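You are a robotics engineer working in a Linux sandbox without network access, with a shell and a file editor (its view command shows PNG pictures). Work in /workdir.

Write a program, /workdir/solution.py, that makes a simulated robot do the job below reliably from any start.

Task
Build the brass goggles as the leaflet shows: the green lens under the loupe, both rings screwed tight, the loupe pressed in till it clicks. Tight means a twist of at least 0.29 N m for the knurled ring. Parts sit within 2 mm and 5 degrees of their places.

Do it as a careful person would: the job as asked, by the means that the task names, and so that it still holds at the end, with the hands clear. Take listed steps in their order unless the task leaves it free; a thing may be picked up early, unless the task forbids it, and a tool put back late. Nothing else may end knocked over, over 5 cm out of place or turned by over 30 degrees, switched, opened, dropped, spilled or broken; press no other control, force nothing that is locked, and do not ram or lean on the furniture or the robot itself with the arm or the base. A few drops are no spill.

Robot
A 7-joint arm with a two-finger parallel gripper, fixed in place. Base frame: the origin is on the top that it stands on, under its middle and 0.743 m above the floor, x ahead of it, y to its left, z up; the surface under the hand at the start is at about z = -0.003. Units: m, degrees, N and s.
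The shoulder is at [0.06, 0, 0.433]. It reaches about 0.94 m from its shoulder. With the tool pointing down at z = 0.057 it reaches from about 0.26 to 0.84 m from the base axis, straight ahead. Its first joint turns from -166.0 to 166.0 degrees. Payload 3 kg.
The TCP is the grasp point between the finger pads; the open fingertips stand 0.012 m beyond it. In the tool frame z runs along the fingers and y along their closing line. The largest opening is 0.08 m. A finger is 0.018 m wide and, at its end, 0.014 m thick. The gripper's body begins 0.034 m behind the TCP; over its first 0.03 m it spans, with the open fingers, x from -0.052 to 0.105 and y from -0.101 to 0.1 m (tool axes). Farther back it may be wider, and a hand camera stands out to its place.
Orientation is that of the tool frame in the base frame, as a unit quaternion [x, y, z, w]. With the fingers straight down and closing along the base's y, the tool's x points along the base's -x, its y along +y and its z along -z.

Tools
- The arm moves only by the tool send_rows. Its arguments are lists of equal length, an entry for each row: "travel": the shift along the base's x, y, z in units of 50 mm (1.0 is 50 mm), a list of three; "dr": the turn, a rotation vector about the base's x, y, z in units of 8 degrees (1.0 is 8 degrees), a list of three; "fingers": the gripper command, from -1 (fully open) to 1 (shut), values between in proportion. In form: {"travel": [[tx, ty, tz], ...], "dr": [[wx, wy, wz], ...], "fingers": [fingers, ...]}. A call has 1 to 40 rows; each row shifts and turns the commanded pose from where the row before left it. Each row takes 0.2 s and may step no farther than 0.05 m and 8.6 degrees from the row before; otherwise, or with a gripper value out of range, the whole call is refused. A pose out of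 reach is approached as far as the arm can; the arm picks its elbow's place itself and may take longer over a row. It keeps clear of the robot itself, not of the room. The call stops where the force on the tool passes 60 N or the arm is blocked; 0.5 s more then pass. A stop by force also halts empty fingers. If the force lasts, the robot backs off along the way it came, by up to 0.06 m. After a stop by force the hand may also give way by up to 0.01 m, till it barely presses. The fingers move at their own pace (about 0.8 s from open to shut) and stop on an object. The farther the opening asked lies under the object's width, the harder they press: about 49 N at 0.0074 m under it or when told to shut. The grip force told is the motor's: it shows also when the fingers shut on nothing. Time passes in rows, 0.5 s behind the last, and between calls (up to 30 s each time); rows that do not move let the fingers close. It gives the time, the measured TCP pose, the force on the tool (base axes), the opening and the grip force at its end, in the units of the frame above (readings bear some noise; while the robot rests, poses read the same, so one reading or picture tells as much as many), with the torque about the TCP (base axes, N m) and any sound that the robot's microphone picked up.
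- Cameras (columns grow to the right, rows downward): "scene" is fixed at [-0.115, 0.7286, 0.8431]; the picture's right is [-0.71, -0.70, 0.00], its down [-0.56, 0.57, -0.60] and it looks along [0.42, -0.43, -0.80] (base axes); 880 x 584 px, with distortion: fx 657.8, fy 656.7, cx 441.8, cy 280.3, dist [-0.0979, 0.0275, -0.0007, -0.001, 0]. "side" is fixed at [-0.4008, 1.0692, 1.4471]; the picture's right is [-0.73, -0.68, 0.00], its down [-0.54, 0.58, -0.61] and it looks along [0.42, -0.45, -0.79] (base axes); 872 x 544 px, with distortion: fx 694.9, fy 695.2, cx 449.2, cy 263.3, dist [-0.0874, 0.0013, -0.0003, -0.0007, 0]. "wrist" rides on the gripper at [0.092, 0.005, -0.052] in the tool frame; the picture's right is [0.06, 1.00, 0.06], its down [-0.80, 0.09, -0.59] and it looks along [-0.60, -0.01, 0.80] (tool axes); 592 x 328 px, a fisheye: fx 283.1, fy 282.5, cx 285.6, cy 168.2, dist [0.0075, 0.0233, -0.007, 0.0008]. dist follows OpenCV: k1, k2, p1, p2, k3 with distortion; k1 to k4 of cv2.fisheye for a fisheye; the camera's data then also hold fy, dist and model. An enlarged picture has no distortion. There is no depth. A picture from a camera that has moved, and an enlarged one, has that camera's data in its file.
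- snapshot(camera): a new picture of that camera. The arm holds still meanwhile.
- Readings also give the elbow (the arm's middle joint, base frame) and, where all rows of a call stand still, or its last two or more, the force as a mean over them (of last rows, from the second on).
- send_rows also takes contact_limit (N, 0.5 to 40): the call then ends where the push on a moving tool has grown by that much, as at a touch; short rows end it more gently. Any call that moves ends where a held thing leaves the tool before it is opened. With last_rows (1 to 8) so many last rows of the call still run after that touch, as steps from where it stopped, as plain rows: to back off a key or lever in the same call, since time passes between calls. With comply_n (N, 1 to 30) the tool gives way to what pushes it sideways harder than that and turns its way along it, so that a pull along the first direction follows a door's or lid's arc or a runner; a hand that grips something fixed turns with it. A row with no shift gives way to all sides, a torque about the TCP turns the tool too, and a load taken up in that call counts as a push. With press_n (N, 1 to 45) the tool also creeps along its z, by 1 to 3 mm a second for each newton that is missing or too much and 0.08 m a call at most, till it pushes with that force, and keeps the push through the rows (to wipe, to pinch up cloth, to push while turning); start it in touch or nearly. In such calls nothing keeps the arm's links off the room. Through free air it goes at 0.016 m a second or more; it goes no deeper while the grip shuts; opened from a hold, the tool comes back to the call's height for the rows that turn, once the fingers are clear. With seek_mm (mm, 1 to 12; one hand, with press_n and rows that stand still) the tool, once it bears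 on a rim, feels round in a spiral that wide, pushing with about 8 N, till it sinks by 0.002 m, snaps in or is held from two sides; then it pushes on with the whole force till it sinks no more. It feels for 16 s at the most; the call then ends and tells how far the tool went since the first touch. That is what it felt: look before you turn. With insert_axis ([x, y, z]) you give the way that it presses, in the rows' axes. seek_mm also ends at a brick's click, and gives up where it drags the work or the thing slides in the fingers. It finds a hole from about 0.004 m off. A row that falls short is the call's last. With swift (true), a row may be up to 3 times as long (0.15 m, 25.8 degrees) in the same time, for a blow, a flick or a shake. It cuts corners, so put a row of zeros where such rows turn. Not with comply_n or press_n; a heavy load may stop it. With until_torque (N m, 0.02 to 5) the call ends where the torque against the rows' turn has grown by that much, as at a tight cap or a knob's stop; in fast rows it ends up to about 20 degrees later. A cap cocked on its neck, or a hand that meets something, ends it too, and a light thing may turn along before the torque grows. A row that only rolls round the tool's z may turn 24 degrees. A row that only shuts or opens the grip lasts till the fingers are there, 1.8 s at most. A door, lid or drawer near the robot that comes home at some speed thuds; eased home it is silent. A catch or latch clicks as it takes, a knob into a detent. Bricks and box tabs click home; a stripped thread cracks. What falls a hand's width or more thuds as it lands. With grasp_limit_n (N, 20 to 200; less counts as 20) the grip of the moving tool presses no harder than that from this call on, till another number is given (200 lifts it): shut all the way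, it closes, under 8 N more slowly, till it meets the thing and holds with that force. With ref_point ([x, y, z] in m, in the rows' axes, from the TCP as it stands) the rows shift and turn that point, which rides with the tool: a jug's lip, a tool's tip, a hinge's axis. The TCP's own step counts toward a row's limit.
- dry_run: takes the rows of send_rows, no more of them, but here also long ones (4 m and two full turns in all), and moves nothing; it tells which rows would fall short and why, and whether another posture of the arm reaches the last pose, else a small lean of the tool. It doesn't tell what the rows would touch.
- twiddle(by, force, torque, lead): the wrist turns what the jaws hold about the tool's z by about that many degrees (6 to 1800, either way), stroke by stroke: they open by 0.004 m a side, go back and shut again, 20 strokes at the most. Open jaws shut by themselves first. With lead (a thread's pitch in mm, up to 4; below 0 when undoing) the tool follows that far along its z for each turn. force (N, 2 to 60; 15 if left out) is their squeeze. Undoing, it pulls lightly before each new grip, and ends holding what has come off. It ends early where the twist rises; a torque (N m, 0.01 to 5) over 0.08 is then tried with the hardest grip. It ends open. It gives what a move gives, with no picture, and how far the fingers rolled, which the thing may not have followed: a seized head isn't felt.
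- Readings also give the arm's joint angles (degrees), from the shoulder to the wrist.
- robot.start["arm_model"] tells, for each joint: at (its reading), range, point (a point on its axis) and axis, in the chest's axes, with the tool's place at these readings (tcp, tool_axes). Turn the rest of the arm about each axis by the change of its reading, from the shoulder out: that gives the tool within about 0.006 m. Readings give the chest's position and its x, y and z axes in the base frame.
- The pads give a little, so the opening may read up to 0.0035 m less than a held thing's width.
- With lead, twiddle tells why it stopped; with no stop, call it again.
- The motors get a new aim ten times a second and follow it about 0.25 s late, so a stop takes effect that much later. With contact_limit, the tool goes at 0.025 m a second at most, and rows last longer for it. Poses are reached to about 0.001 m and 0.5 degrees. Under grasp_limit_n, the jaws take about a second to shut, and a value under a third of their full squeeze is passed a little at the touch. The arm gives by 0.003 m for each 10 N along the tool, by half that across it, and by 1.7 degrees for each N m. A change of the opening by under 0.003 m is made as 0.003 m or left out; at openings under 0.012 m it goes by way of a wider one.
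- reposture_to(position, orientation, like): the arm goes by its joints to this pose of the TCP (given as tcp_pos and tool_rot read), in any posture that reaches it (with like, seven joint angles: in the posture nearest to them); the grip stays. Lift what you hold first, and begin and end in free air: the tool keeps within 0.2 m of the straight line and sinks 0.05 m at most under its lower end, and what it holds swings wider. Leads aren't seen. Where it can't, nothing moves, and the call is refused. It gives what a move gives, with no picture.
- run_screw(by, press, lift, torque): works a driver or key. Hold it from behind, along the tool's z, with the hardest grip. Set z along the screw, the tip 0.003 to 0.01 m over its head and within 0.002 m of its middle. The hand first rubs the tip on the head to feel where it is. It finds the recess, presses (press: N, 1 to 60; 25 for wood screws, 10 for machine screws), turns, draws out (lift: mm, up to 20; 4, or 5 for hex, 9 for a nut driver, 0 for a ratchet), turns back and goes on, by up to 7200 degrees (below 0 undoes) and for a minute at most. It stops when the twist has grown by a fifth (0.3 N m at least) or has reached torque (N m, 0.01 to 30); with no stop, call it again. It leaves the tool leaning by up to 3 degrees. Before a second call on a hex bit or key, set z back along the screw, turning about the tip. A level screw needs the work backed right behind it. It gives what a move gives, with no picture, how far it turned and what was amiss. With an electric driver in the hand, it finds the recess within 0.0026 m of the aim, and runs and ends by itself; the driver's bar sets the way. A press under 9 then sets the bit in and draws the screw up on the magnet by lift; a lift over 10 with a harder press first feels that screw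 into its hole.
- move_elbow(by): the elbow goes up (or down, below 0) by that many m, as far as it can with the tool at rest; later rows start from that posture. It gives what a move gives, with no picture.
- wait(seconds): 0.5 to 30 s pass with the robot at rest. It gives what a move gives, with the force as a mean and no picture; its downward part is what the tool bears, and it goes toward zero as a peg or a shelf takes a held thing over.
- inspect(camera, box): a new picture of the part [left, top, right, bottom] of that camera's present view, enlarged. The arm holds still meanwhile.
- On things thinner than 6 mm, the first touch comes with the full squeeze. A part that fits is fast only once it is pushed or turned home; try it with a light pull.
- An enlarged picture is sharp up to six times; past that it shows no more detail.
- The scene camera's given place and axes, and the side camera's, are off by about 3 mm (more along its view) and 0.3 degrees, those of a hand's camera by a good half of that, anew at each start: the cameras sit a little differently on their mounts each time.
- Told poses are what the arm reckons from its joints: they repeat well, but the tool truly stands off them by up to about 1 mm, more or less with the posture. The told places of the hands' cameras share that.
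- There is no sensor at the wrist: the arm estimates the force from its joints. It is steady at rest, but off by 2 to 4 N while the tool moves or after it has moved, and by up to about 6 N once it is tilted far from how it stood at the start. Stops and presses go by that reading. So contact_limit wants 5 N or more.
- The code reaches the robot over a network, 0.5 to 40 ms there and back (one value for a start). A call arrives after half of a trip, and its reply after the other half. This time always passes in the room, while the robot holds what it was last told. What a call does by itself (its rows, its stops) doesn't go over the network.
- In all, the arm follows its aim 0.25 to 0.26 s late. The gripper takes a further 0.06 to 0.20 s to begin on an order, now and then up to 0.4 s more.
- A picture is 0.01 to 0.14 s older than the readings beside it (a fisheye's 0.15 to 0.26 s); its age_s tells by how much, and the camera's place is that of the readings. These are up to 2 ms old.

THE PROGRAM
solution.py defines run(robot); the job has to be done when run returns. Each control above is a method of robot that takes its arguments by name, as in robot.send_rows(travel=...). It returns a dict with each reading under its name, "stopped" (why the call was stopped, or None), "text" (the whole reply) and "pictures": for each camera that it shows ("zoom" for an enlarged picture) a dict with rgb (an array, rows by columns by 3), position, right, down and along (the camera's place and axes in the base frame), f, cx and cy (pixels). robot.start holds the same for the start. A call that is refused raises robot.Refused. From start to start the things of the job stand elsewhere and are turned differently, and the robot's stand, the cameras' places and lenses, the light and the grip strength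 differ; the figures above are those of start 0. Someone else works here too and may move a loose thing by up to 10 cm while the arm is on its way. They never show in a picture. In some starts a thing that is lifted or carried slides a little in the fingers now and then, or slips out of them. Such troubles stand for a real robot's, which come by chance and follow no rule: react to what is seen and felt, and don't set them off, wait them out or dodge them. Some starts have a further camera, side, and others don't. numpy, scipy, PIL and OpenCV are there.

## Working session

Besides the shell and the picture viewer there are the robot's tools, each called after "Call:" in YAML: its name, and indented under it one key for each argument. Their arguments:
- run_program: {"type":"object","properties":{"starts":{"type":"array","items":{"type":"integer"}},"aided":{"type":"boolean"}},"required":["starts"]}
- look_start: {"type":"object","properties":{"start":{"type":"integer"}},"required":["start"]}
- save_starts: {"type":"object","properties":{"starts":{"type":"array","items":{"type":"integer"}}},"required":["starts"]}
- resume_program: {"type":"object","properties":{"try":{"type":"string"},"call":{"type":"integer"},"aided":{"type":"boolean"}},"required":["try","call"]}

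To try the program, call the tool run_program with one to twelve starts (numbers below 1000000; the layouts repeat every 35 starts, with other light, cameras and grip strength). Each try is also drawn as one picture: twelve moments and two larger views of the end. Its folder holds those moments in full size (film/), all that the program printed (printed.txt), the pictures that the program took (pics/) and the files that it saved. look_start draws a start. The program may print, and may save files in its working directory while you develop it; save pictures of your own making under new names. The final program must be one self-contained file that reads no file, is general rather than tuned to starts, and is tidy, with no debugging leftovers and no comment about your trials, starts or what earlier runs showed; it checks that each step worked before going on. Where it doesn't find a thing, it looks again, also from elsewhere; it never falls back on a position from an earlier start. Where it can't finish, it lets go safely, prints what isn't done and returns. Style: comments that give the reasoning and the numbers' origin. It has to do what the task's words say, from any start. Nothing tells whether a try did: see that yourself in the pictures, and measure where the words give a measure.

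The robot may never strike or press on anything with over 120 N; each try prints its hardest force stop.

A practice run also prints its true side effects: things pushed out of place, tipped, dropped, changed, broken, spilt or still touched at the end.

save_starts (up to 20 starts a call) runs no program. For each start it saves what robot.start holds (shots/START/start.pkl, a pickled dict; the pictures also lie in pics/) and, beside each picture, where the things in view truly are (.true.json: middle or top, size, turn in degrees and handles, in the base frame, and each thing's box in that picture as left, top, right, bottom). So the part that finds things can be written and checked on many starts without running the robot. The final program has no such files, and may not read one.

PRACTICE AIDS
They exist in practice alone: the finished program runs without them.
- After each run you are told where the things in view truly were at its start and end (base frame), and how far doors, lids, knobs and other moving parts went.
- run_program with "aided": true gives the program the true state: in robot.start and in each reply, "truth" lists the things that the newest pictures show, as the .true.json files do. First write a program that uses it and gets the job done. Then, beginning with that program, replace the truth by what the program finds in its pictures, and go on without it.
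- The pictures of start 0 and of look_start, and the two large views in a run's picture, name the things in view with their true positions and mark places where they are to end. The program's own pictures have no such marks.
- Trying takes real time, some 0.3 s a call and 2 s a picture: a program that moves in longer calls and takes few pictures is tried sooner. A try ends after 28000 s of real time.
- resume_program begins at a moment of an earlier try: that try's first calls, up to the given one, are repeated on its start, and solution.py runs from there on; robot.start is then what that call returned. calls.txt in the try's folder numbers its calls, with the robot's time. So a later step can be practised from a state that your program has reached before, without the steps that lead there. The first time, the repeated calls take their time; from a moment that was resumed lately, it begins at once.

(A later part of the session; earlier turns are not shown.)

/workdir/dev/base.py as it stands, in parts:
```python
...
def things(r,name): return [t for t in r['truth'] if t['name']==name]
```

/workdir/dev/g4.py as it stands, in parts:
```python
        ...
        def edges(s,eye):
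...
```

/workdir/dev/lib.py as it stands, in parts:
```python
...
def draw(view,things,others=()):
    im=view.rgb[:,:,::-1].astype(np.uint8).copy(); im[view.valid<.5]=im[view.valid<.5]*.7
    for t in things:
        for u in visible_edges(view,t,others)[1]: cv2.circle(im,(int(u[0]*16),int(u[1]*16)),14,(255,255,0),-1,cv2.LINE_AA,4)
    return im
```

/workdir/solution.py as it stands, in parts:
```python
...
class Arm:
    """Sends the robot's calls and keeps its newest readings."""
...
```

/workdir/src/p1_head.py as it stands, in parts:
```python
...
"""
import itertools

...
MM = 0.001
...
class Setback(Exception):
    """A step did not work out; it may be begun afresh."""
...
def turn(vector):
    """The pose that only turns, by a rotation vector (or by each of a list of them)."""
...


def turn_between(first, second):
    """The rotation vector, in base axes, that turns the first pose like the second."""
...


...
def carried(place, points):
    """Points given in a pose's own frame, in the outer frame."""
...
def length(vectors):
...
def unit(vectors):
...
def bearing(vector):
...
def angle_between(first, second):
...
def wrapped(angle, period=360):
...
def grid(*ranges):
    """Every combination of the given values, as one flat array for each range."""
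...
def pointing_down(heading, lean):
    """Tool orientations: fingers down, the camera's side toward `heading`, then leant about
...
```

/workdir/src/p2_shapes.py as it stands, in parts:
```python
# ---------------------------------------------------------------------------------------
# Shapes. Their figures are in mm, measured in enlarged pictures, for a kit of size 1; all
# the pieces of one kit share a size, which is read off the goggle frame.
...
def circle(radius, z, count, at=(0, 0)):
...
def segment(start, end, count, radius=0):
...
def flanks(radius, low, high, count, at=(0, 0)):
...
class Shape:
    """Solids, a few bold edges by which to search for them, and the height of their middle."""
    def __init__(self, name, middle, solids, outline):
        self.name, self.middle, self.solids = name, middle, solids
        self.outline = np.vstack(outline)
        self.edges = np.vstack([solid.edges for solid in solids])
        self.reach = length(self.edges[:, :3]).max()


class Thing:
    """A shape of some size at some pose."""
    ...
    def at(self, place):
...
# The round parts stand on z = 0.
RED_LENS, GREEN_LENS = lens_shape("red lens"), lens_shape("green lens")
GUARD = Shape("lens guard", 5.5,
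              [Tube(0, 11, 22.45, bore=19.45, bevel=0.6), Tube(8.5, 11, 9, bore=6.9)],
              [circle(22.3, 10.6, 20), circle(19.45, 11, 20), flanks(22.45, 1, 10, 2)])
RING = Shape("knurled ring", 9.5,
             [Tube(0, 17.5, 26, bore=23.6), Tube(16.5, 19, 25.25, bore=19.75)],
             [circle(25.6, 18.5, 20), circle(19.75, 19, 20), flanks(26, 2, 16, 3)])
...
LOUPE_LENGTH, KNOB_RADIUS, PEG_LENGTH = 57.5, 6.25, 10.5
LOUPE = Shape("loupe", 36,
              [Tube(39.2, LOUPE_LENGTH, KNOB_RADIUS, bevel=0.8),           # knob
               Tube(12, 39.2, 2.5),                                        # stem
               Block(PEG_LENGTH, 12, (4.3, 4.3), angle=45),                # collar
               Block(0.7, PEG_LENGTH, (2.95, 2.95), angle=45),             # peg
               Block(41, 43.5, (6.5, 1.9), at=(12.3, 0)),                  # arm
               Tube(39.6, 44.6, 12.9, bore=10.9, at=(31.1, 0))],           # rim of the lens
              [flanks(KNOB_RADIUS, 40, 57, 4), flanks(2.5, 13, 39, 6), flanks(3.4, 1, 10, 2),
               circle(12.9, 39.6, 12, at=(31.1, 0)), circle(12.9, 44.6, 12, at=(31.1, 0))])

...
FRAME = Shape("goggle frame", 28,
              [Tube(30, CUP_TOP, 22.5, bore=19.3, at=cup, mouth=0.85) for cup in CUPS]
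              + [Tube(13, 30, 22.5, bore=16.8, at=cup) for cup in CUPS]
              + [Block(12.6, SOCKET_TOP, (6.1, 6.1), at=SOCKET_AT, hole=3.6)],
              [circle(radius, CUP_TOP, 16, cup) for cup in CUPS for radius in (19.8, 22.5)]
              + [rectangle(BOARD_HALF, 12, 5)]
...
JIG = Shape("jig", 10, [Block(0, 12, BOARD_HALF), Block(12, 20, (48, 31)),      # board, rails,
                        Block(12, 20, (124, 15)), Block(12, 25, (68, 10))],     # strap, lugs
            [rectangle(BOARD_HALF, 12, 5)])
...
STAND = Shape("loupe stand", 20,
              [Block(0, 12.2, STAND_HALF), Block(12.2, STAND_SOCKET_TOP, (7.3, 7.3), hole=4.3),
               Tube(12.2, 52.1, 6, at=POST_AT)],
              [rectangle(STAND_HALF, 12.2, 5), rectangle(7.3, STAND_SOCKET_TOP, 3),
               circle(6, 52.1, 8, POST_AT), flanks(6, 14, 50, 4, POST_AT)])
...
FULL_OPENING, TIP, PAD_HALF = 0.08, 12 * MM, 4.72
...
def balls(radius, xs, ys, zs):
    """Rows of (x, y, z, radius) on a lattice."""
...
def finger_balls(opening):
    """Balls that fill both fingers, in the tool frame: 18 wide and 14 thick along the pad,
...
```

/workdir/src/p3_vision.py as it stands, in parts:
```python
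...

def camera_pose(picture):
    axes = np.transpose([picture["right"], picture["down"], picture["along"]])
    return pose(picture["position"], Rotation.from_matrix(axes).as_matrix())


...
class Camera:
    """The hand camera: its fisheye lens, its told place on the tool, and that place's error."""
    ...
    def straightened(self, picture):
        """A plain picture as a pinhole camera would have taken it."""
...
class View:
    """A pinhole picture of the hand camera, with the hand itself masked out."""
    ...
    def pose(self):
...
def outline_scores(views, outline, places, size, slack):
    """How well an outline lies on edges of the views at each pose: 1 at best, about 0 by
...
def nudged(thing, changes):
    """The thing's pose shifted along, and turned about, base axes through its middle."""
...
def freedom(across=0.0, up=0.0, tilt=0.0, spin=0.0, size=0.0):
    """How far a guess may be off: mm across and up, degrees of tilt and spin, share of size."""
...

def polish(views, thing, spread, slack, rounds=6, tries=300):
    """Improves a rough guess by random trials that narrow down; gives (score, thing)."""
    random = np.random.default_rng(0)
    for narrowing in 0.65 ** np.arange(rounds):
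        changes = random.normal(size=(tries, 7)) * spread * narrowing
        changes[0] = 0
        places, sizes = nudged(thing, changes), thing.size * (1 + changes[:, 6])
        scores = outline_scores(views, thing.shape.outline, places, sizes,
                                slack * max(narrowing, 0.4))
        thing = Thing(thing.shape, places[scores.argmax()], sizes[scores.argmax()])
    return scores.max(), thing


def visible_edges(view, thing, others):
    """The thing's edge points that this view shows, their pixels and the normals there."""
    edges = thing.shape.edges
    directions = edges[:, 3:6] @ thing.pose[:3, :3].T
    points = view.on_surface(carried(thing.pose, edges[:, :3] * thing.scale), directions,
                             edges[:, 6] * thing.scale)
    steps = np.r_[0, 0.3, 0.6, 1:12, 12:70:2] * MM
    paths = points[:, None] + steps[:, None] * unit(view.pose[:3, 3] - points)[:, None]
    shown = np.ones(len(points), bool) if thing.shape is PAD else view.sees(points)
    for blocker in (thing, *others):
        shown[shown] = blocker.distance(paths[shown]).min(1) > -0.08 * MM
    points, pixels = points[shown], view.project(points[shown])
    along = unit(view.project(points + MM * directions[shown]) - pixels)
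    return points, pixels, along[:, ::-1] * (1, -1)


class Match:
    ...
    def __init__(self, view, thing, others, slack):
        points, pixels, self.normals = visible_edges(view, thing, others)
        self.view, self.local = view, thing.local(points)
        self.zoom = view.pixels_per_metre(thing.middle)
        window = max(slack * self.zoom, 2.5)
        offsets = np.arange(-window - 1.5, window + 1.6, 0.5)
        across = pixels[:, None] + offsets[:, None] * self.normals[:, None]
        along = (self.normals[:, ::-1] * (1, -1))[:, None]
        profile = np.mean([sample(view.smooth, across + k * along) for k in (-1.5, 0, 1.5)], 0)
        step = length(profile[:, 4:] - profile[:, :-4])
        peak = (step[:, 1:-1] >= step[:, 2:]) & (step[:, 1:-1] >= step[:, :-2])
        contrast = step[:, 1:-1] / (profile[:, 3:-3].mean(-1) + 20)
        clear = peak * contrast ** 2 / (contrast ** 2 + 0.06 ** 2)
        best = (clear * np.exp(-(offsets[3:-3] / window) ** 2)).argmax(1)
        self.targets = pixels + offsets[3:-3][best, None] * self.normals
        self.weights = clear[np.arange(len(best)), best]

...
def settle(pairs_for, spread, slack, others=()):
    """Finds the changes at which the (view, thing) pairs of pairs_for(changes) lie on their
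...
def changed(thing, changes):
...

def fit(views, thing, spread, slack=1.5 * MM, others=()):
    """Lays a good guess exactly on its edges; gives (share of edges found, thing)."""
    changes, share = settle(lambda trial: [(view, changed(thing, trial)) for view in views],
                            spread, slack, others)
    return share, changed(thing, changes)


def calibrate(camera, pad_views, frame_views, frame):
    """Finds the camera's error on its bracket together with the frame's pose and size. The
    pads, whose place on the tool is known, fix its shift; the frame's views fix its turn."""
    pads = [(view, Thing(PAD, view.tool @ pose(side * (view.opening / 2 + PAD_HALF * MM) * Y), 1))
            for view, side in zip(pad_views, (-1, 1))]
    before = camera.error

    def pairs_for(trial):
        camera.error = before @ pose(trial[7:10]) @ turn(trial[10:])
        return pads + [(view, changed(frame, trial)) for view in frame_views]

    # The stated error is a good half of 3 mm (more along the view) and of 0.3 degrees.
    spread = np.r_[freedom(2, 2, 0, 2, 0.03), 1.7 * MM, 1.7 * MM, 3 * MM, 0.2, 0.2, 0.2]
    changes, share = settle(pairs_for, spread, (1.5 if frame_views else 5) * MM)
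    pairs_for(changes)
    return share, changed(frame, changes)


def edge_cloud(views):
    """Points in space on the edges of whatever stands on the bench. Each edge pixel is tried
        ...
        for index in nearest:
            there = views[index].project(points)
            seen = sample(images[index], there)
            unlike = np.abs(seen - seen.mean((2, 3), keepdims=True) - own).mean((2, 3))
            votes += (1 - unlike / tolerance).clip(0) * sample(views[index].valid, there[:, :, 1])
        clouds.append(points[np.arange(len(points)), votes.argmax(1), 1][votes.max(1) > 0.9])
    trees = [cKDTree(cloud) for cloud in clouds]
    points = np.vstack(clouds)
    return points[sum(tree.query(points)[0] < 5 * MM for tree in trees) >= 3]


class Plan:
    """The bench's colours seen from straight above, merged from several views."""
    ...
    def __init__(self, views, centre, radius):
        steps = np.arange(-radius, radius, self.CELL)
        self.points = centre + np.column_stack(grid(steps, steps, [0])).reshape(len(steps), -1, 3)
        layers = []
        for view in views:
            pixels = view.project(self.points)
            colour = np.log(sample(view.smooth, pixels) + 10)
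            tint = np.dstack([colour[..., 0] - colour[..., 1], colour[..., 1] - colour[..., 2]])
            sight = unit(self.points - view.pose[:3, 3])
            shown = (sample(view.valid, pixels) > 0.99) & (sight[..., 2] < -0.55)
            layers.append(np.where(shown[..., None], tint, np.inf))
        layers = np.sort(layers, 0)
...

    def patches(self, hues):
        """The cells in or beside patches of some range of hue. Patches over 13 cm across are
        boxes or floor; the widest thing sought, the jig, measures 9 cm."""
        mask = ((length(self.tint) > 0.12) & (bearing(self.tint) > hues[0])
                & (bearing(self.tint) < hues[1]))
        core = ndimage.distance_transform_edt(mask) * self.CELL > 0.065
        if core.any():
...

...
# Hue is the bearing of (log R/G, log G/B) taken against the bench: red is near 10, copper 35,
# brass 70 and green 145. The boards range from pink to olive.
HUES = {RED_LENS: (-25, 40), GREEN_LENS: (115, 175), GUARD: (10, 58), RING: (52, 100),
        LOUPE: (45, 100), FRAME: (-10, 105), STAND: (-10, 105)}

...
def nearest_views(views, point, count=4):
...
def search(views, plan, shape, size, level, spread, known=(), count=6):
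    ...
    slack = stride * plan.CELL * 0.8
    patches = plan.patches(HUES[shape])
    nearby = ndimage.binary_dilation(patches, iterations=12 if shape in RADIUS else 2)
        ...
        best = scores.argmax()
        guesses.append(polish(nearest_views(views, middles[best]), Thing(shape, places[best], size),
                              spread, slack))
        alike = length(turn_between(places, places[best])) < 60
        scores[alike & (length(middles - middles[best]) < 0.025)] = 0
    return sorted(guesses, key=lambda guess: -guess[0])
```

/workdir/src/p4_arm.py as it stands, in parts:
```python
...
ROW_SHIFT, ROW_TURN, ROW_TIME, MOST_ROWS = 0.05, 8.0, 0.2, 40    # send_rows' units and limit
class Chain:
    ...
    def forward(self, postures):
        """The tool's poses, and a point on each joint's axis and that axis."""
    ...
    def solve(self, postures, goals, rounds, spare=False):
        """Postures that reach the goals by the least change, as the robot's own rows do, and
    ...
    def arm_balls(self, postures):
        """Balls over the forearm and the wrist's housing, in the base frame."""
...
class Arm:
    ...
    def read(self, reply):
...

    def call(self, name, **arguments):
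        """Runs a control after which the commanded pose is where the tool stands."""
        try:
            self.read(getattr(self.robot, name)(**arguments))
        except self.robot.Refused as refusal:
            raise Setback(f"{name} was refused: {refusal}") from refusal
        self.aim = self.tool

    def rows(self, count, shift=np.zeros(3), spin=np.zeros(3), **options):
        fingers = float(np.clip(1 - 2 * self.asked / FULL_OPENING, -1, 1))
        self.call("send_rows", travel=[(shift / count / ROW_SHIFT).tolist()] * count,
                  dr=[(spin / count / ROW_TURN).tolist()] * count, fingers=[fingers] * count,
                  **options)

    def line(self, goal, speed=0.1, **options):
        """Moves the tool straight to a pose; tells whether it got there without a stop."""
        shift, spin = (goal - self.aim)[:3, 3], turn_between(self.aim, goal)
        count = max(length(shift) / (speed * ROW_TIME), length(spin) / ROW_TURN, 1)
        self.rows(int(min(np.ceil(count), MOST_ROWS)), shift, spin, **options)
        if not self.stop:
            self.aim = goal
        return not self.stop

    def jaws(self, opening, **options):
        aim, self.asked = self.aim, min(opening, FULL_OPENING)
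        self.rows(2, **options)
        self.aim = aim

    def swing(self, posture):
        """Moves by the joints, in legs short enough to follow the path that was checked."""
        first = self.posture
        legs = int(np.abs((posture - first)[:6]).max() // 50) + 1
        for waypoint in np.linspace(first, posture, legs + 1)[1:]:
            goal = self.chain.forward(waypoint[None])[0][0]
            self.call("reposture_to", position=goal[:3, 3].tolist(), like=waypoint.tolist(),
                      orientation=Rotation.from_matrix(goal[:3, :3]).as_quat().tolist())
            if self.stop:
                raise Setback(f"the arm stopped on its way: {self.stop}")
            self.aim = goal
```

View /workdir/my/o.png

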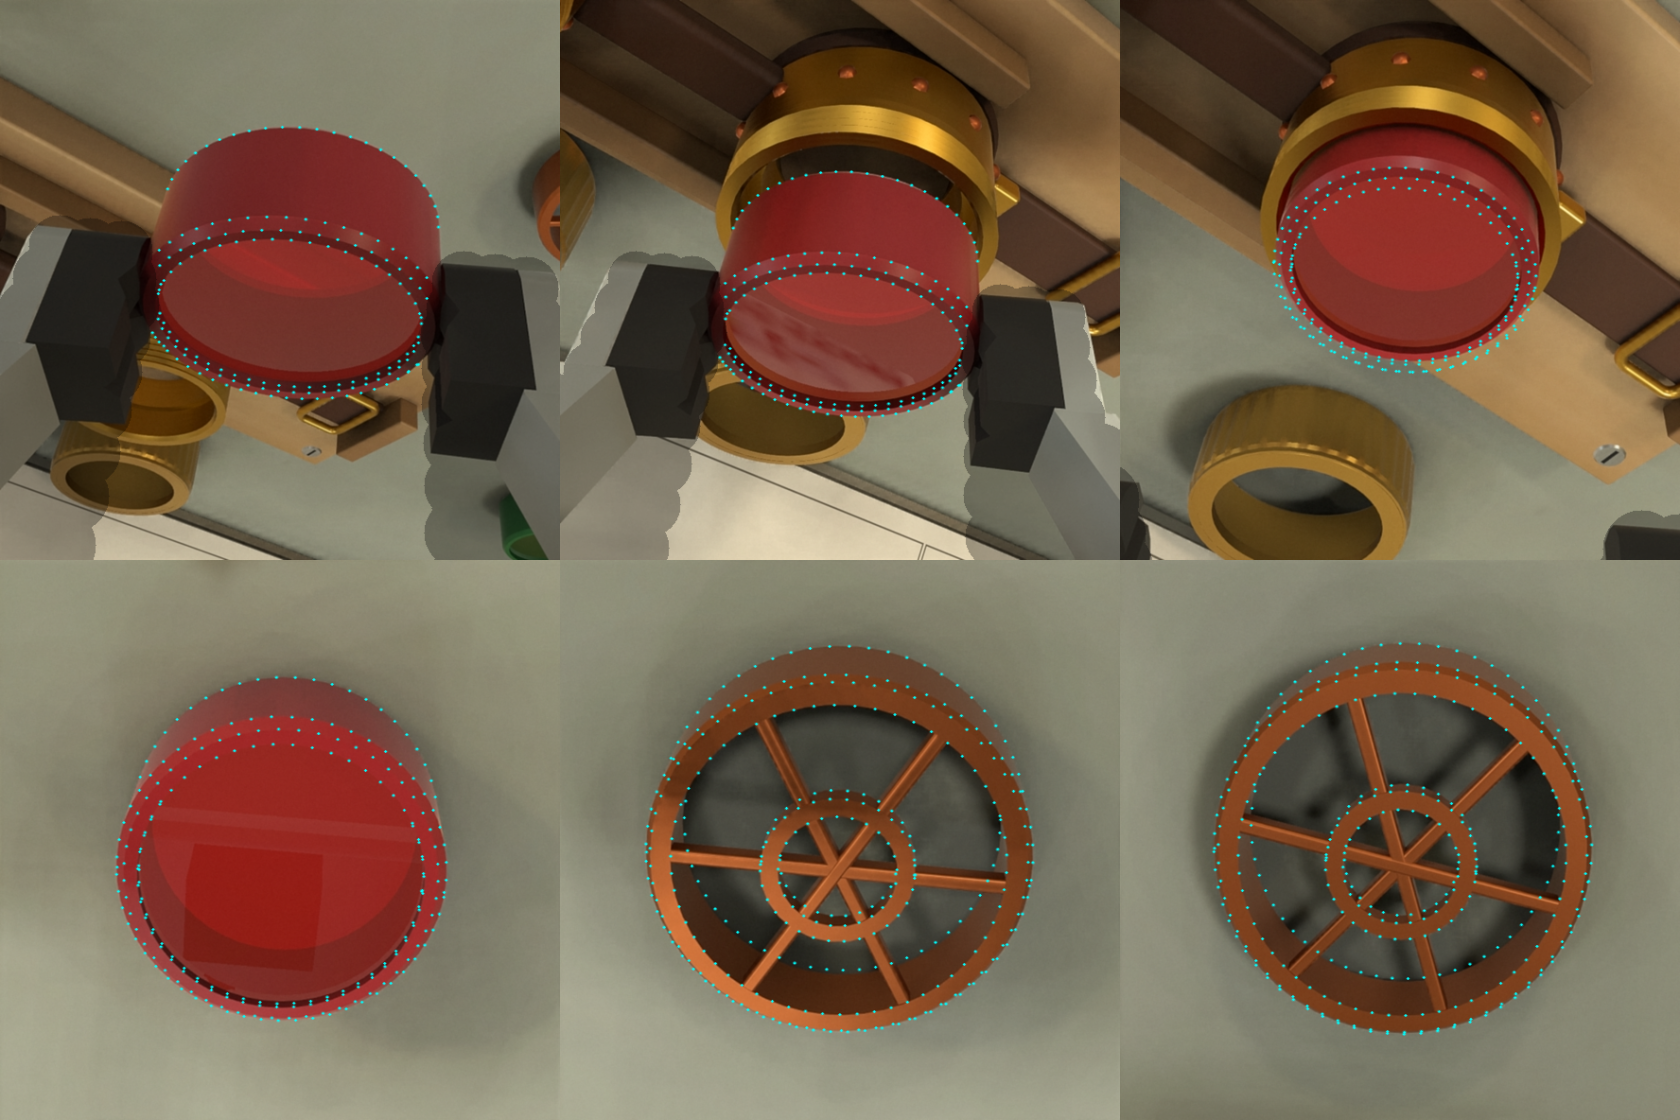

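```bash
cd /workdir && python3 - <<'E'
s=open('src/p3_vision.py').read()
s=s.replace('''def polish(views, thing, spread, slack, rounds=6, tries=300):
    """Improves a rough guess by random trials that narrow down; gives (score, thing)."""
    random = np.random.default_rng(0)
    for narrowing in 0.65 ** np.arange(rounds):
        changes = random.normal(size=(tries, 7)) * spread * narrowing
        changes[0] = 0
        places, sizes = nudged(thing, changes), thing.size * (1 + changes[:, 6])
        scores = outline_scores(views, thing.shape.outline, places, sizes,
                                slack * max(narrowing, 0.4))
''','''def polish(views, thing, outline, spread, slack):
    """Improves a rough guess by random trials that narrow down; gives (score, thing)."""
    for narrowing in 0.65 ** np.arange(6):
        changes = RANDOM.normal(size=(300, 7)) * spread * narrowing
        changes[0] = 0
        places, sizes = nudged(thing, changes), thing.size * (1 + changes[:, 6])
        scores = outline_scores(views, outline, places, sizes, slack * max(narrowing, 0.3))
''')
s=s.replace('''def camera_pose(picture):''','''RANDOM = np.random.default_rng(0)


def camera_pose(picture):''')
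s=s.replace('''    """The thing's edge points that this view shows, their pixels and the normals there."""''','''    """Which of a thing's edge samples this view shows; their points, pixels and normals."""''')
s=s.replace('''    return points, pixels, along[:, ::-1] * (1, -1)''','''    return shown, points, pixels, along[:, ::-1] * (1, -1)''')
s=s.replace('''        points, pixels, self.normals = visible_edges''','''        _, points, pixels, self.normals = visible_edges''')
a=s.index('def fit(views'); b=s.index('def calibrate')
s=s[:a]+'''def fit(views, guess, spread, others=(), tries=12):
    """Lays a thing exactly on its edges; gives (share of edges found, thing). Edges that lie
    close together trap the fit, so it begins afresh until most of them are found."""
    others = [other for other in others if other.distance(guess.middle) < 0.07]
    shown = np.any([visible_edges(view, guess, others)[0] for view in views], 0)
    if shown.sum() < 20:
        return 0, guess
    outline = guess.shape.edges[shown][::shown.sum() // 120 + 1]
    best_share, best, start = 0, guess, guess
    for attempt in range(tries):
        changes, share = settle(lambda trial: [(view, changed(start, trial)) for view in views],
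                                spread, 1.2 * MM, others)
        if share > best_share:
            best_share, best = share, changed(start, changes)
        if best_share > 0.8:
            break
        if attempt % 2:
            start = changed(best, RANDOM.normal(size=7) * np.minimum(spread, freedom(1, 1, 2, 2)))
        else:
            start = polish(views, guess, outline, spread, np.clip(spread[0], MM, 3 * MM))[1]
    return best_share, best


'''+s[b:]
s=s.replace('''        guesses.append(polish(nearest_views(views, middles[best]), Thing(shape, places[best], size),
                              spread, slack))
        alike = length(turn_between(places, places[best])) < 60
        scores[alike & (length(middles - middles[best]) < 0.025)] = 0
''','''        guesses.append(polish(nearest_views(views, middles[best]), Thing(shape, places[best], size),
                              shape.outline, spread, slack))
        alike = length(turn_between(places, places[best])) < 60
        scores[alike & (length(middles - middles[best]) < 0.03)] = 0
''')
s=s.replace('''    def patches(self, hues):
        """The cells in or beside patches of some range of hue. Patches over 13 cm across are
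        boxes or floor; the widest thing sought, the jig, measures 9 cm."""
        mask = ((length(self.tint) > 0.12) & (bearing(self.tint) > hues[0])
                & (bearing(self.tint) < hues[1]))
''','''    def patches(self, first_hue, last_hue, strength):
        """The cells in or beside patches of some range of hue. Patches over 13 cm across are
        boxes or floor; the widest thing sought, the jig, measures 9 cm."""
        hue = bearing(self.tint)
        mask = (length(self.tint) > strength) & (hue > first_hue) & (hue < last_hue)
''')
s=s.replace('''# brass 70 and green 145. The boards range from pink to olive.
HUES = {RED_LENS: (-25, 40), GREEN_LENS: (115, 175), GUARD: (10, 58), RING: (52, 100),
        LOUPE: (45, 100), FRAME: (-10, 105), STAND: (-10, 105)}''','''# brass 70 and green 145, and the boards range from pink to olive. The third figure is the
# least length of that vector; the lenses' is near 1, the copper guards' under 0.6.
COLOURS = {RED_LENS: (-25, 35, 0.62), GREEN_LENS: (115, 175, 0.3), GUARD: (10, 58, 0.12),
           RING: (52, 100, 0.15), LOUPE: (45, 100, 0.12), FRAME: (-10, 105, 0.12),
           STAND: (-10, 105, 0.12)}''')
s=s.replace('plan.patches(HUES[shape])','plan.patches(*COLOURS[shape])')
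s=s.replace('''    return points[sum(tree.query(points)[0] < 5 * MM for tree in trees) >= 3]''','''    ranges = cKDTree([view.pose[:3, 3] for view in views]).query(points)[0]
    return points[sum(tree.query(points)[0] < 0.012 * ranges for tree in trees) >= 3]''')
open('src/p3_vision.py','w').write(s)

s=open('src/p2_shapes.py').read()
s=s.replace('''              [flanks(KNOB_RADIUS, 40, 57, 4), flanks(2.5, 13, 39, 6), flanks(3.4, 1, 10, 2),
               circle(12.9, 39.6, 12, at=(31.1, 0)), circle(12.9, 44.6, 12, at=(31.1, 0))])''','''              [flanks(KNOB_RADIUS, 40, 57, 4), flanks(2.5, 13, 39, 4), flanks(3.2, 1, 10, 2)]
              + [circle(5.6, z, 6) for z in (39.2, LOUPE_LENGTH)] + [circle(2.5, 0, 4)]
              + [circle(12.9, z, 10, at=(31.1, 0)) for z in (39.6, 44.6)])''')
s=s.replace('''        self.reach = length(self.edges[:, :3]).max()
''','')
s=s.replace('''    layers = []
    for z in np.linspace(9, -34, 10):''','''    ys = opening / 2 / MM + np.linspace(0, 14, 5)
    layers = [balls(0, np.linspace(-9, 9, 5), np.r_[ys, -ys], [12])]
    for z in np.linspace(9, -34, 10):''')
open('src/p2_shapes.py','w').write(s)
E
cat > src/p5_pilot.py <<'E'


class Room:
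    """The furniture as a map of heights, and the distance from it throughout the arm's reach."""
    CELL, RADIUS, CEILING = 7 * MM, 1.05, 0.62

    def __init__(self, hub, level, cloud):
        self.level = level
        steps = np.arange(-self.RADIUS, self.RADIUS, self.CELL)
        self.corner = hub + (steps[0], steps[0], level)
        cells = hub[:2] + np.column_stack(grid(steps, steps)).reshape(len(steps), -1, 2)
        heights = np.full(cells.shape[:2], -1.0)
        cloud = cloud[(cloud[:, 2] > level + 0.022) & (length((cloud - hub)[:, :2]) < 1)]
        indices = np.round((cloud - self.corner)[:, :2] / self.CELL).astype(int)
        np.maximum.at(heights, tuple(indices.T), cloud[:, 2])
        heights = np.maximum(ndimage.grey_closing(heights, 4), self.leaflet_and_wall(cells, cloud))
        # The robot's own stand: the raised plate, the arm's column on it and the pole behind.
        x, y = np.moveaxis(cells, -1, 0)
        heights[(x > -0.195) & (x < 0.148) & (y > -0.13) & (y < 0.215)] = 0.10
        heights[length(cells - hub[:2]) < 0.08] = 0.45
        heights[length(cells - (-0.16, 0.17)) < 0.05] = self.CEILING
        self.heights = heights
        filled = heights[..., None] >= level + np.arange(0, self.CEILING, self.CELL) - self.CELL / 2
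        self.field = ndimage.distance_transform_edt(~filled).astype(np.float32) * self.CELL

    def leaflet_and_wall(self, cells, cloud):
        """Blank paper and plaster have no edges, so the leaflet's slope is drawn through its
        print, and the wall that it stands against is put up behind its ridge."""
        tall, sheet = cloud[cloud[:, 2] > self.level + 0.09], []
        for trio in RANDOM.choice(tall, (300, 3)) if len(tall) else ():
            normal = unit(np.cross(*(trio[1:] - trio[0])))
            near = tall[np.abs((tall - trio[0]) @ normal) < 4 * MM]
            if 0.25 < abs(normal[2]) < 0.75 and len(near) > len(sheet):
                sheet = near
        if len(sheet) < 100:
            return -1
        centre = sheet.mean(0)
        normal = np.linalg.eigh(np.cov(sheet.T))[1][:, 0]
        slope = -normal[:2] / normal[2]
        sideways = unit(slope[::-1] * (1, -1))
        first, last = np.percentile(sheet[:, :2] @ sideways, (0.5, 99.5)) + (-0.02, 0.02)
        ridge = np.percentile(sheet[:, 2], 99.5) + 0.015
        plane = centre[2] + (cells - centre[:2]) @ slope
        paper = np.where((cells @ sideways > first) & (cells @ sideways < last), plane, -1)
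        return np.where(plane > ridge + 0.05, self.CEILING, np.minimum(paper, ridge))

    def distance(self, points):
        indices = np.moveaxis((points - self.corner) / self.CELL, -1, 0)
        return ndimage.map_coordinates(self.field, indices, order=1, mode="nearest")


def unease(gap, comfort):
    """A cost that grows from 0 at a comfortable gap to 1 at none."""
    return (1 - gap / comfort).clip(0) ** 2


class Pilot:
    """Chooses among poses of the tool and brings the arm there without touching anything."""

    def __init__(self, arm, camera, things):
        self.arm, self.chain, self.hand, self.things = arm, arm.chain, camera.hand, things
        self.hub = self.chain.points[0] * (1, 1, 0)
        self.room = Room(self.hub, 0, np.zeros((0, 3)))
        self.held = None        # the thing in the fingers, with its pose in the tool frame

    def gap(self, centres, radii, floor=0.0):
        """For each set of balls, its least distance from the room and the known things."""
        # The map is good to about 4 mm.
        gaps = np.minimum(self.room.distance(centres) - 4 * MM,
                          centres[..., 2] - self.room.level - floor)
        for thing in self.things.values():
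            reach = length(thing.shape.edges[:, :3]).max() * thing.scale
            near = length(centres - thing.pose[:3, 3]) < reach + radii + 0.03
            gaps[near] = np.minimum(gaps[near], thing.distance(centres[near]))
        return (gaps - radii).min(-1)

    def tool_gap(self, tools, parts, floor=0.0):
        return self.gap(carried(tools, parts[:, :3]), parts[:, 3], floor)

    def arm_gap(self, postures):
        parts = self.chain.arm_balls(postures)
        return self.gap(parts[..., :3], parts[..., 3])

    def weigh(self, goals, costs, backs, openings):
        """Adds to each goal's cost for crowding and for awkward joints, on a straight way in
        from `backs` behind it. Gives the costs, infinite where the hand or the arm doesn't
        fit, and the postures from which to go in. A cost of 1 is a mild dislike."""
        costs = np.array(np.broadcast_to(costs, len(goals)), float)
        ways = [pose(share * backs) @ goals for share in (0, 0.15, 0.4, 0.7, 1)]
        fingers = np.vstack([finger_balls(opening) for opening in openings])
        for parts, floor, least, comfort in ((self.hand, 0, 2, 30), (fingers, -1, 0.3, 6)):
            live = np.isfinite(costs)
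            gaps = np.min([self.tool_gap(tools[live], parts, floor) for tools in ways], 0) / MM
            costs[live] += np.where(gaps > least, 4 * unease(gaps, comfort), np.inf)
        live = np.argsort(costs)[:min(np.isfinite(costs).sum(), 160)]
        best, postures = np.full(len(goals), np.inf), np.zeros((len(goals), 7))
        outward = bearing(goals[live, :3, 3] - self.hub)
        seeds = [np.outer(outward, np.eye(7)[0]) + (0, 20, 0, 130, twist, 40, roll)
                 for twist, roll in itertools.product((-80, 0, 80), (-135, 45))]
        for seed in [self.arm.posture, *seeds] if len(live) else ():
            outer, reached = self.chain.solve(seed, ways[-1][live], 35, spare=True)
            inner, inside = self.chain.solve(outer, goals[live], 6)
            margin = np.minimum(self.chain.margin(outer), self.chain.margin(inner))
            gaps = np.minimum(self.arm_gap(outer), self.arm_gap(inner))
            trip = np.abs(outer - self.arm.posture) @ (1, 1, 1, 1, 1, 1, 0.5) / 150
            total = costs[live] + 3 * unease(margin, 20) + 3 * unease(gaps, 0.04) + trip
            better = reached & inside & (margin > 2) & (gaps > 5 * MM) & (total < best[live])
            best[live[better]], postures[live[better]] = total[better], outer[better]
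        return best, postures

    def travel_gap(self, postures):
        """The least gap round the arm, the hand and its load in each posture. They also stay
        as high as a loose part stands, in case one has been moved into the way."""
        parts = [self.hand, finger_balls(self.arm.opening)]
        if self.held:
            points = carried(self.held.pose, self.held.shape.edges[::5, :3] * self.held.scale)
            parts.append(np.c_[points, np.zeros(len(points))])
        tools = self.chain.forward(postures)[0]
        return np.minimum(self.tool_gap(tools, np.vstack(parts), 0.02), self.arm_gap(postures))

    def route(self, posture):
        """The lowest clear chain of postures to this one, or None."""
        ends = np.array([self.arm.posture, posture])
        tools, end_gaps = self.chain.forward(ends)[0], self.travel_gap(ends)
        for height, inward in ((0, 0), (0.11, 0), (0.16, 0), (0.24, 0), (0.24, 1), (0.4, 1)):
            spokes = (tools[:, :3, 3] - self.hub) * (1, 1, 0)
            shifts = (np.outer((height - tools[:, 2, 3]).clip(0), Z)
                      + inward * (0.38 * unit(spokes) - spokes))
            vias, reached = self.chain.solve(ends, pose(shifts) @ tools, 25)
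            stops = [ends[0], *vias[reached & (length(shifts) > 5 * MM)], ends[1]]
            path = np.vstack([np.linspace(first, last, int(np.abs(last - first).max() / 1.5) + 5)
                              for first, last in zip(stops, stops[1:])])
            # 12 mm are wanted, except near an end that has less.
            away = length(path[:, None] - ends)
            wanted = np.minimum(12 * MM, (end_gaps - MM + away * MM / 2).min(1))
            if (self.travel_gap(path) > wanted).all():
                return stops[1:]
        return None

    def reach(self, goals, costs, backs=np.zeros(3), openings=None):
        """Goes to `backs` behind the best of the goals, and tells which one that is."""
        costs, postures = self.weigh(goals, costs, backs, openings or [self.arm.opening])
        for index in np.argsort(costs)[:min(np.isfinite(costs).sum(), 8)]:
            stops = self.route(postures[index])
            if stops and all(self.arm.swing(stop) for stop in stops):
                return index
        raise Setback("the hand finds no room there")
E
python3 - <<'E'
s=open('/workdir/src/p4_arm.py').read()
a=s.index('    def call(self')
s=s[:a]+'''    def call(self, name, **arguments):
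        """Runs a control after which the commanded pose is where the tool stands."""
        self.read(getattr(self.robot, name)(**arguments))
        self.aim = self.tool
        if "left the tool" in self.stop:
            raise Setback("the part slipped out of the fingers")

    def rows(self, count, shift=np.zeros(3), spin=np.zeros(3), **options):
        fingers = float(np.clip(1 - 2 * self.asked / FULL_OPENING, -1, 1))
        self.call("send_rows", travel=[(shift / count / ROW_SHIFT).tolist()] * count,
                  dr=[(spin / count / ROW_TURN).tolist()] * count, fingers=[fingers] * count,
                  **options)

    def line(self, goal, speed=0.06, **options):
        """Moves the tool straight to a pose; tells whether it got there without a stop."""
        shift, spin = (goal - self.aim)[:3, 3], turn_between(self.aim, goal)
        count = max(length(shift) / (speed * ROW_TIME), length(spin) / ROW_TURN, 1)
        self.rows(int(min(np.ceil(count), MOST_ROWS)), shift, spin, **options)
        if not self.stop:
            self.aim = goal
        return not self.stop

    def shift(self, vector, **options):
        return self.line(pose(vector) @ self.aim, **options)

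    def jaws(self, opening, **options):
        aim, self.asked = self.aim, min(opening, FULL_OPENING)
        self.rows(2, **options)
        self.aim = aim

    def swing(self, posture):
        """Moves by the joints, in legs short enough to follow the path that was checked.
        Tells whether the robot agreed to."""
        first = self.posture
        legs = int(np.abs((posture - first)[:6]).max() // 50) + 1
        for waypoint in np.linspace(first, posture, legs + 1)[1:]:
            goal = self.chain.forward(waypoint[None])[0][0]
            try:
                self.call("reposture_to", position=goal[:3, 3].tolist(), like=waypoint.tolist(),
                          orientation=Rotation.from_matrix(goal[:3, :3]).as_quat().tolist())
            except self.robot.Refused:
                return False
            if self.stop:
                raise Setback(f"the arm stopped on its way: {self.stop}")
            self.aim = goal
        return True

    def rest(self):
        """Lets the arm settle, for a picture is up to a quarter of a second old."""
        self.read(self.robot.wait(seconds=0.5))
'''
open('/workdir/src/p4_arm.py','w').write(s)
E
```

```text
(no output)
```

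```bash
cd /workdir && cat > src/p6_scout.py <<'E'


# ---------------------------------------------------------------------------------------
# Finding things
# ---------------------------------------------------------------------------------------

SHAPES = {"frame": FRAME, "stand": STAND, "green lens": GREEN_LENS, "red lens": RED_LENS,
          "first ring": RING, "second ring": RING, "first guard": GUARD, "second guard": GUARD,
          "loupe": LOUPE}
FOUND = 0.55    # a right fit finds some 0.8 of a thing's edges, a wrong one under 0.45


class Scout:
    """Looks for things with the hand camera and keeps their poses up to date."""

    def __init__(self, arm, camera, pilot):
        self.arm, self.camera, self.pilot, self.things = arm, camera, pilot, pilot.things

    def photo(self):
        self.arm.rest()
        picture = self.arm.robot.snapshot(camera="wrist")["pictures"]["wrist"]
        return View(self.camera, self.camera.straightened(picture), self.arm.opening)

    def zoom(self, point, radius):
        self.arm.rest()
        box = self.camera.box(self.arm.tool, point, radius)
        picture = self.arm.robot.inspect(camera="wrist", box=box)["pictures"]["zoom"]
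        return View(self.camera, picture, self.arm.opening)

    def viewpoints(self, point, distance, count):
        """Stops at so many places, well apart, from which the camera has a point in sight. The
        line of sight is 30 degrees off the fingers' direction, where they hide nothing."""
        heading, lean, farther = grid(np.arange(0, 360, 15), (-20, -5, 10, 25), (1, 1.25, 1.6))
        focus = self.camera.mount[:3, 3] + np.outer(distance * farther, carried(turn(-30 * Y), Z))
        goals = pose(point) @ pointing_down(heading, lean) @ pose(-focus)
        sights = (goals @ self.camera.mount)[:, :3, 3] - point
        costs = (lean / 20) ** 2 + 6 * (farther - 1)
        for _ in range(count):
            index = self.pilot.reach(goals, costs)
            yield
            costs = costs + 10 * unease(angle_between(sights, sights[index]), 70)

    def close_views(self, point, radius, count):
        return [self.zoom(point, radius)
                for _ in self.viewpoints(point, max(0.145, 2.5 * radius), count)]

    def sweep(self):
        """Plain pictures of the whole bench from two arcs round the arm's first axis. The arcs
        lie above the leaflet (0.3 high) and short of the wall; the fixed camera, which is
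        aimed at the work, tells on which side of the robot the bench is."""
        scene, hub = self.arm.robot.start["pictures"]["scene"], self.pilot.hub
        sight = np.divide(scene["along"], -scene["along"][2])
        middle = bearing(scene["position"] + scene["position"][2] * sight - hub)
        bearings = middle + np.linspace(-65, 80, 9)
        here = bearing(self.arm.tool[:3, 3] - hub)
        if wrapped(here - bearings.mean()) > 0:
            bearings = bearings[::-1]
        views = []
        for azimuth, (radius, height, lean) in itertools.product(bearings, ((0.3, 0.37, 25),
                                                                           (0.42, 0.45, 10))):
            goal = (pose(hub) @ turn(azimuth * Z) @ pose((radius, 0, height))
                    @ pointing_down(180, lean))
            with contextlib.suppress(Setback):          # the robot's pole may be in the way
                self.pilot.reach(goal[None], 0)
                views.append(self.photo())
        return views

    def others(self, name):
        return [thing for key, thing in self.things.items() if key not in (name, "jig")]

    def measure(self, name, views, guess, spread):
        """Notes a thing's exact pose if the views show it near the guess; tells if they do."""
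        share, thing = fit(views, guess, spread, self.others(name))
        if share < FOUND:
            return False
        if thing.shape is GUARD:
            places = thing.pose @ turn(np.outer(np.arange(-30, 30), Z))
            thing = thing.at(places[outline_scores(views, SPOKES, places, thing.size, MM).argmax()])
        self.things[name] = thing
        return True

    def guesses(self, name, views, plan):
        shape, frame = SHAPES[name], self.things["frame"]
        spread = freedom(2, 4, 12, 5) if shape is LOUPE else freedom(2, 1, 0, 3)
        return search(views, plan, shape, frame.size, frame.pose[2, 3], spread, self.others(name),
                      12 if shape is LOUPE else 4)

    def confirm(self, name, guess):
        """Looks closely at a guess, and notes the thing if it is there."""
        loupe = guess.shape is LOUPE
        try:
            views = self.close_views(guess.middle, 0.055, 3 if loupe else 2)
        except Setback:
            return False
        return self.measure(name, views, guess, freedom(3, 3, 12, 6) if loupe else freedom(3, 2, 3, 2))

    def find(self, name, last=None):
        """Searches for a thing round where it last was, then all over the bench."""
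        self.things.pop(name, None)
        level = self.pilot.room.level + 8 * MM
        for centre, radius in [(last, 0.3)] * (last is not None) + [(self.pilot.hub, 0.92)]:
            centre = np.r_[centre[:2], level]
            views = (self.sweep() if radius > 0.3
                     else [self.photo() for _ in self.viewpoints(centre, 0.32, 3)])
            for score, guess in self.guesses(name, views, Plan(views, centre, radius))[:4]:
                if score > 0.4 and self.confirm(name, guess):
                    return
        raise Setback(f"the {name} is nowhere to be seen")

    def map_room(self, cloud, level):
        for thing in self.things.values():
            cloud = cloud[thing.distance(cloud) > 15 * MM]
        self.pilot.room = Room(self.pilot.hub, level, cloud)

    def gauge_frame(self, guess):
        """Measures the frame, and with it the kit's size, the bench's level and the camera's
        error; tells whether the guess was the frame."""
        pads, views = [], []
        for _ in self.viewpoints(guess.middle, 0.2, 4):
            views.append(self.zoom(guess.middle, 0.08))
            pads = pads or [self.zoom(carried(self.arm.tool, side * 0.045 * Y), 0.02)
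                            for side in (-1, 1)]
        calibrate(self.camera, pads, [], guess)
        # Only the socket tells the frame's two ends apart.
        fits = [fit(views, guess.at(guess.pose @ turn(half * Z)), freedom(3, 4, 0, 1.5, 0.015))
                for half in (0, 180)]
        share, frame = calibrate(self.camera, pads, views, max(fits, key=lambda one: one[0])[1])
        self.things.update(frame=frame, jig=Thing(JIG, frame.pose, frame.size))
        return share > 0.45

    def take_stock(self):
        """Maps the bench and finds the frame, the loupe's stand and the parts."""
        views = self.sweep()
        centre = self.pilot.hub + 5 * MM * Z
        guesses = search(views, Plan(views, centre, 0.92), FRAME, 1, -3 * MM,
                         freedom(3, 4, 0, 3, 0.04), count=4)
        if not guesses:
            raise Setback("the goggle frame is nowhere to be seen")
        self.map_room(edge_cloud(views), guesses[0][1].pose[2, 3])
        if not any(self.gauge_frame(guess) for _, guess in guesses):
            raise Setback("the goggle frame is nowhere to be seen")
        # With the camera's error known, the same pictures give a truer map.
        level = self.things["frame"].pose[2, 3]
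        plan = Plan(views, self.pilot.hub + (level + 8 * MM) * Z, 0.92)
        for name in list(SHAPES)[1:]:
            for score, guess in self.guesses(name, views, plan)[:5]:
                if guess.shape in RADIUS and score > 0.65:
                    self.things[name] = guess
                if name in self.things or self.confirm(name, guess):
                    break
        self.map_room(edge_cloud(views), level)
E
python3 - <<'E'
s=open('/workdir/src/p1_head.py').read()
s=s.replace('import itertools','import contextlib\nimport itertools')
open('/workdir/src/p1_head.py','w').write(s)
s=open('/workdir/src/p2_shapes.py').read()
s=s.replace('''RING = Shape(''','''SPOKES = np.vstack([segment(inner[:3], outer[:3], 5, side) for side in (-0.9, 0.9)
                    for inner, outer in zip(circle(10, 10, 6), circle(18.5, 10, 6))])
RING = Shape(''')
open('/workdir/src/p2_shapes.py','w').write(s)
s=open('/workdir/dev/lib.py').read()
s=s.replace('others)[1]','others)[2]')
open('/workdir/dev/lib.py','w').write(s)
E
cat > dev/dbg.py <<'E'

# ---- development only -------------------------------------------------------------
import sys, pickle, time, traceback, os
np.set_printoptions(suppress=True,precision=1,linewidth=220)
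class DBG: out=None; fits=[]; n=0; rec=[]; t0=time.time(); calls=0; rooms=[]; pilot=None
def log(*a):
    if DBG.out: print('%4d %3d'%(time.time()-DBG.t0,DBG.calls),*a,file=DBG.out,flush=True)
def _draw(view,things,others=()):
    im=view.rgb[:,:,::-1].astype(np.uint8).copy()
    for t in things:
        for u in visible_edges(view,t,others)[2]: cv2.circle(im,(int(u[0]*16),int(u[1]*16)),14,(255,255,0),-1,cv2.LINE_AA,4)
    return im
def tstr(t): return '%s %s tilt%.1f yaw%.1f'%(t.shape.name,t.pose[:3,3]/MM,angle_between(t.pose[:3,2],Z),bearing(t.pose[:3,0]))
_fit=fit
def fit(views,guess,spread,others=(),*a,**k):
    share,t=_fit(views,guess,spread,others,*a,**k); DBG.n+=1
    log('FIT#%d %.2f'%(DBG.n,share),tstr(t),'d',(t.middle-guess.middle)/MM,'r',turn_between(guess.pose,t.pose),'s%.3f'%t.size)
    for i,v in enumerate(views): cv2.imwrite('f%03d_%d.jpg'%(DBG.n,i),_draw(v,[t],others),[1,85])
    return share,t
_cal=calibrate
def calibrate(camera,*a):
    share,t=_cal(camera,*a); log('CAL %.2f'%share,tstr(t),'s%.4f'%t.size,camera.error[:3,3]/MM,10*turn_between(pose(),camera.error)); return share,t
_search=search
def search(views,plan,shape,*a,**k):
    G=_search(views,plan,shape,*a,**k); log('SEARCH',shape.name,' '.join('%.2f%s'%(s,(g.middle/MM).astype(int)) for s,g in G[:4]))
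    t=plan.tint; cv2.imwrite('plan%d.jpg'%DBG.calls,(np.exp(np.dstack([-t[...,1],0*t[...,0],t[...,0]]))*110).clip(0,255).astype(np.uint8))
    return G
_room=Room.__init__
def _r(self,hub,level,cloud,*a):
    _room(self,hub,level,cloud,*a); im=cv2.applyColorMap((np.sqrt(self.heights.clip(0)/.35)*255).clip(0,255).astype(np.uint8),cv2.COLORMAP_TURBO)
    for t in (DBG.pilot.things.values() if DBG.pilot else ()):
        ij=((carried(t.pose,t.shape.edges[:,:3]*t.scale)-self.corner)/self.CELL).round().astype(int); im[ij[:,0],ij[:,1]]=255
    cv2.imwrite('room.png',im); log('ROOM',len(cloud))
Room.__init__=_r
_weigh=Pilot.weigh
def _w(self,goals,*a,**k):
    DBG.pilot=self; t=time.time(); r=_weigh(self,goals,*a,**k); c=r[0]; i=c.argmin()
    if len(goals)>1: log('weigh %d ok %d best %.1f tilt %.0f q'%(len(goals),np.isfinite(c).sum(),c[i],angle_between(goals[i,:3,2],-Z)),r[1][i].astype(int),'%.1fs'%(time.time()-t))
    return r
Pilot.weigh=_w
def _sb(self,*a): Exception.__init__(self,*a); log('SETBACK',*a)
Setback.__init__=_sb
class Proxy:
    def __init__(s,r): s.r=r; s.start=r.start; s.Refused=r.Refused
    def __getattr__(s,name):
        def f(**k):
            try: r=getattr(s.r,name)(**k)
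            except s.Refused as e: log('REFUSED',name,e); DBG.rec.append((name,k,str(e))); raise
            DBG.calls+=1; DBG.rec.append((name,k,r))
            if name in('send_rows','twiddle','reposture_to') and (name!='reposture_to' or r['stopped'] or DBG.pilot.held):
                extra={a:b for a,b in r.items() if a not in('text','pictures','truth','tcp_pos','tool_rot','force','wrist_torque','gripper_width','finger_force','joint angles','elbow','chest position','chest axes','time_s','mean force') and b is not None and not a.startswith(('joints al','stopped in'))}
                log(name[:4],'t%.0f'%r['time_s'],(np.sum(k['travel'],0)*50) if 'travel' in k else '',{a:b for a,b in k.items() if np.isscalar(b)} or '','p',np.array(r['tcp_pos'])/MM,'F',r['force'],'Tz',r['wrist_torque'][2],'w%.1f/%.0f'%(r['gripper_width']/MM,r['finger_force']),str(extra)[:150] if extra else '')
            return r
        return f
_run=run
def run(robot):
    DBG.out=open('out.txt','w')
    try: _run(Proxy(robot))
    except Exception: log(traceback.format_exc()); print('CRASH')
    finally:
        if not getattr(robot,'replay',0):
            for _,_,r in DBG.rec:
                for p in (r.get('pictures') or {}).values() if isinstance(r,dict) else (): p['rgb']=cv2.imencode('.png',p['rgb'])[1]
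            pickle.dump(dict(start=robot.start,rec=DBG.rec),open('rec.pkl','wb'))
E
cat > src/p7_job.py <<'E'
def run(robot):
    arm = Arm(robot)
    camera = Camera(robot.snapshot(camera="wrist")["pictures"]["wrist"], arm.tool)
    pilot = Pilot(arm, camera, {})
    scout = Scout(arm, camera, pilot)
    arm.jaws(FULL_OPENING)
    arm.shift(max(0.37 - arm.tool[2, 3], 0) * Z, speed=0.15)
    scout.take_stock()
E
cat > dev/b.sh <<'E'
#!/bin/bash
cd /workdir; cat src/p*.py "$@" dev/dbg.py > solution.py; python3 -c "import solution"
E
chmod +x dev/b.sh; dev/b.sh; df -h . | tail -1
```

```text
/dev/vda        252G  2.0G   80G   3% /
```

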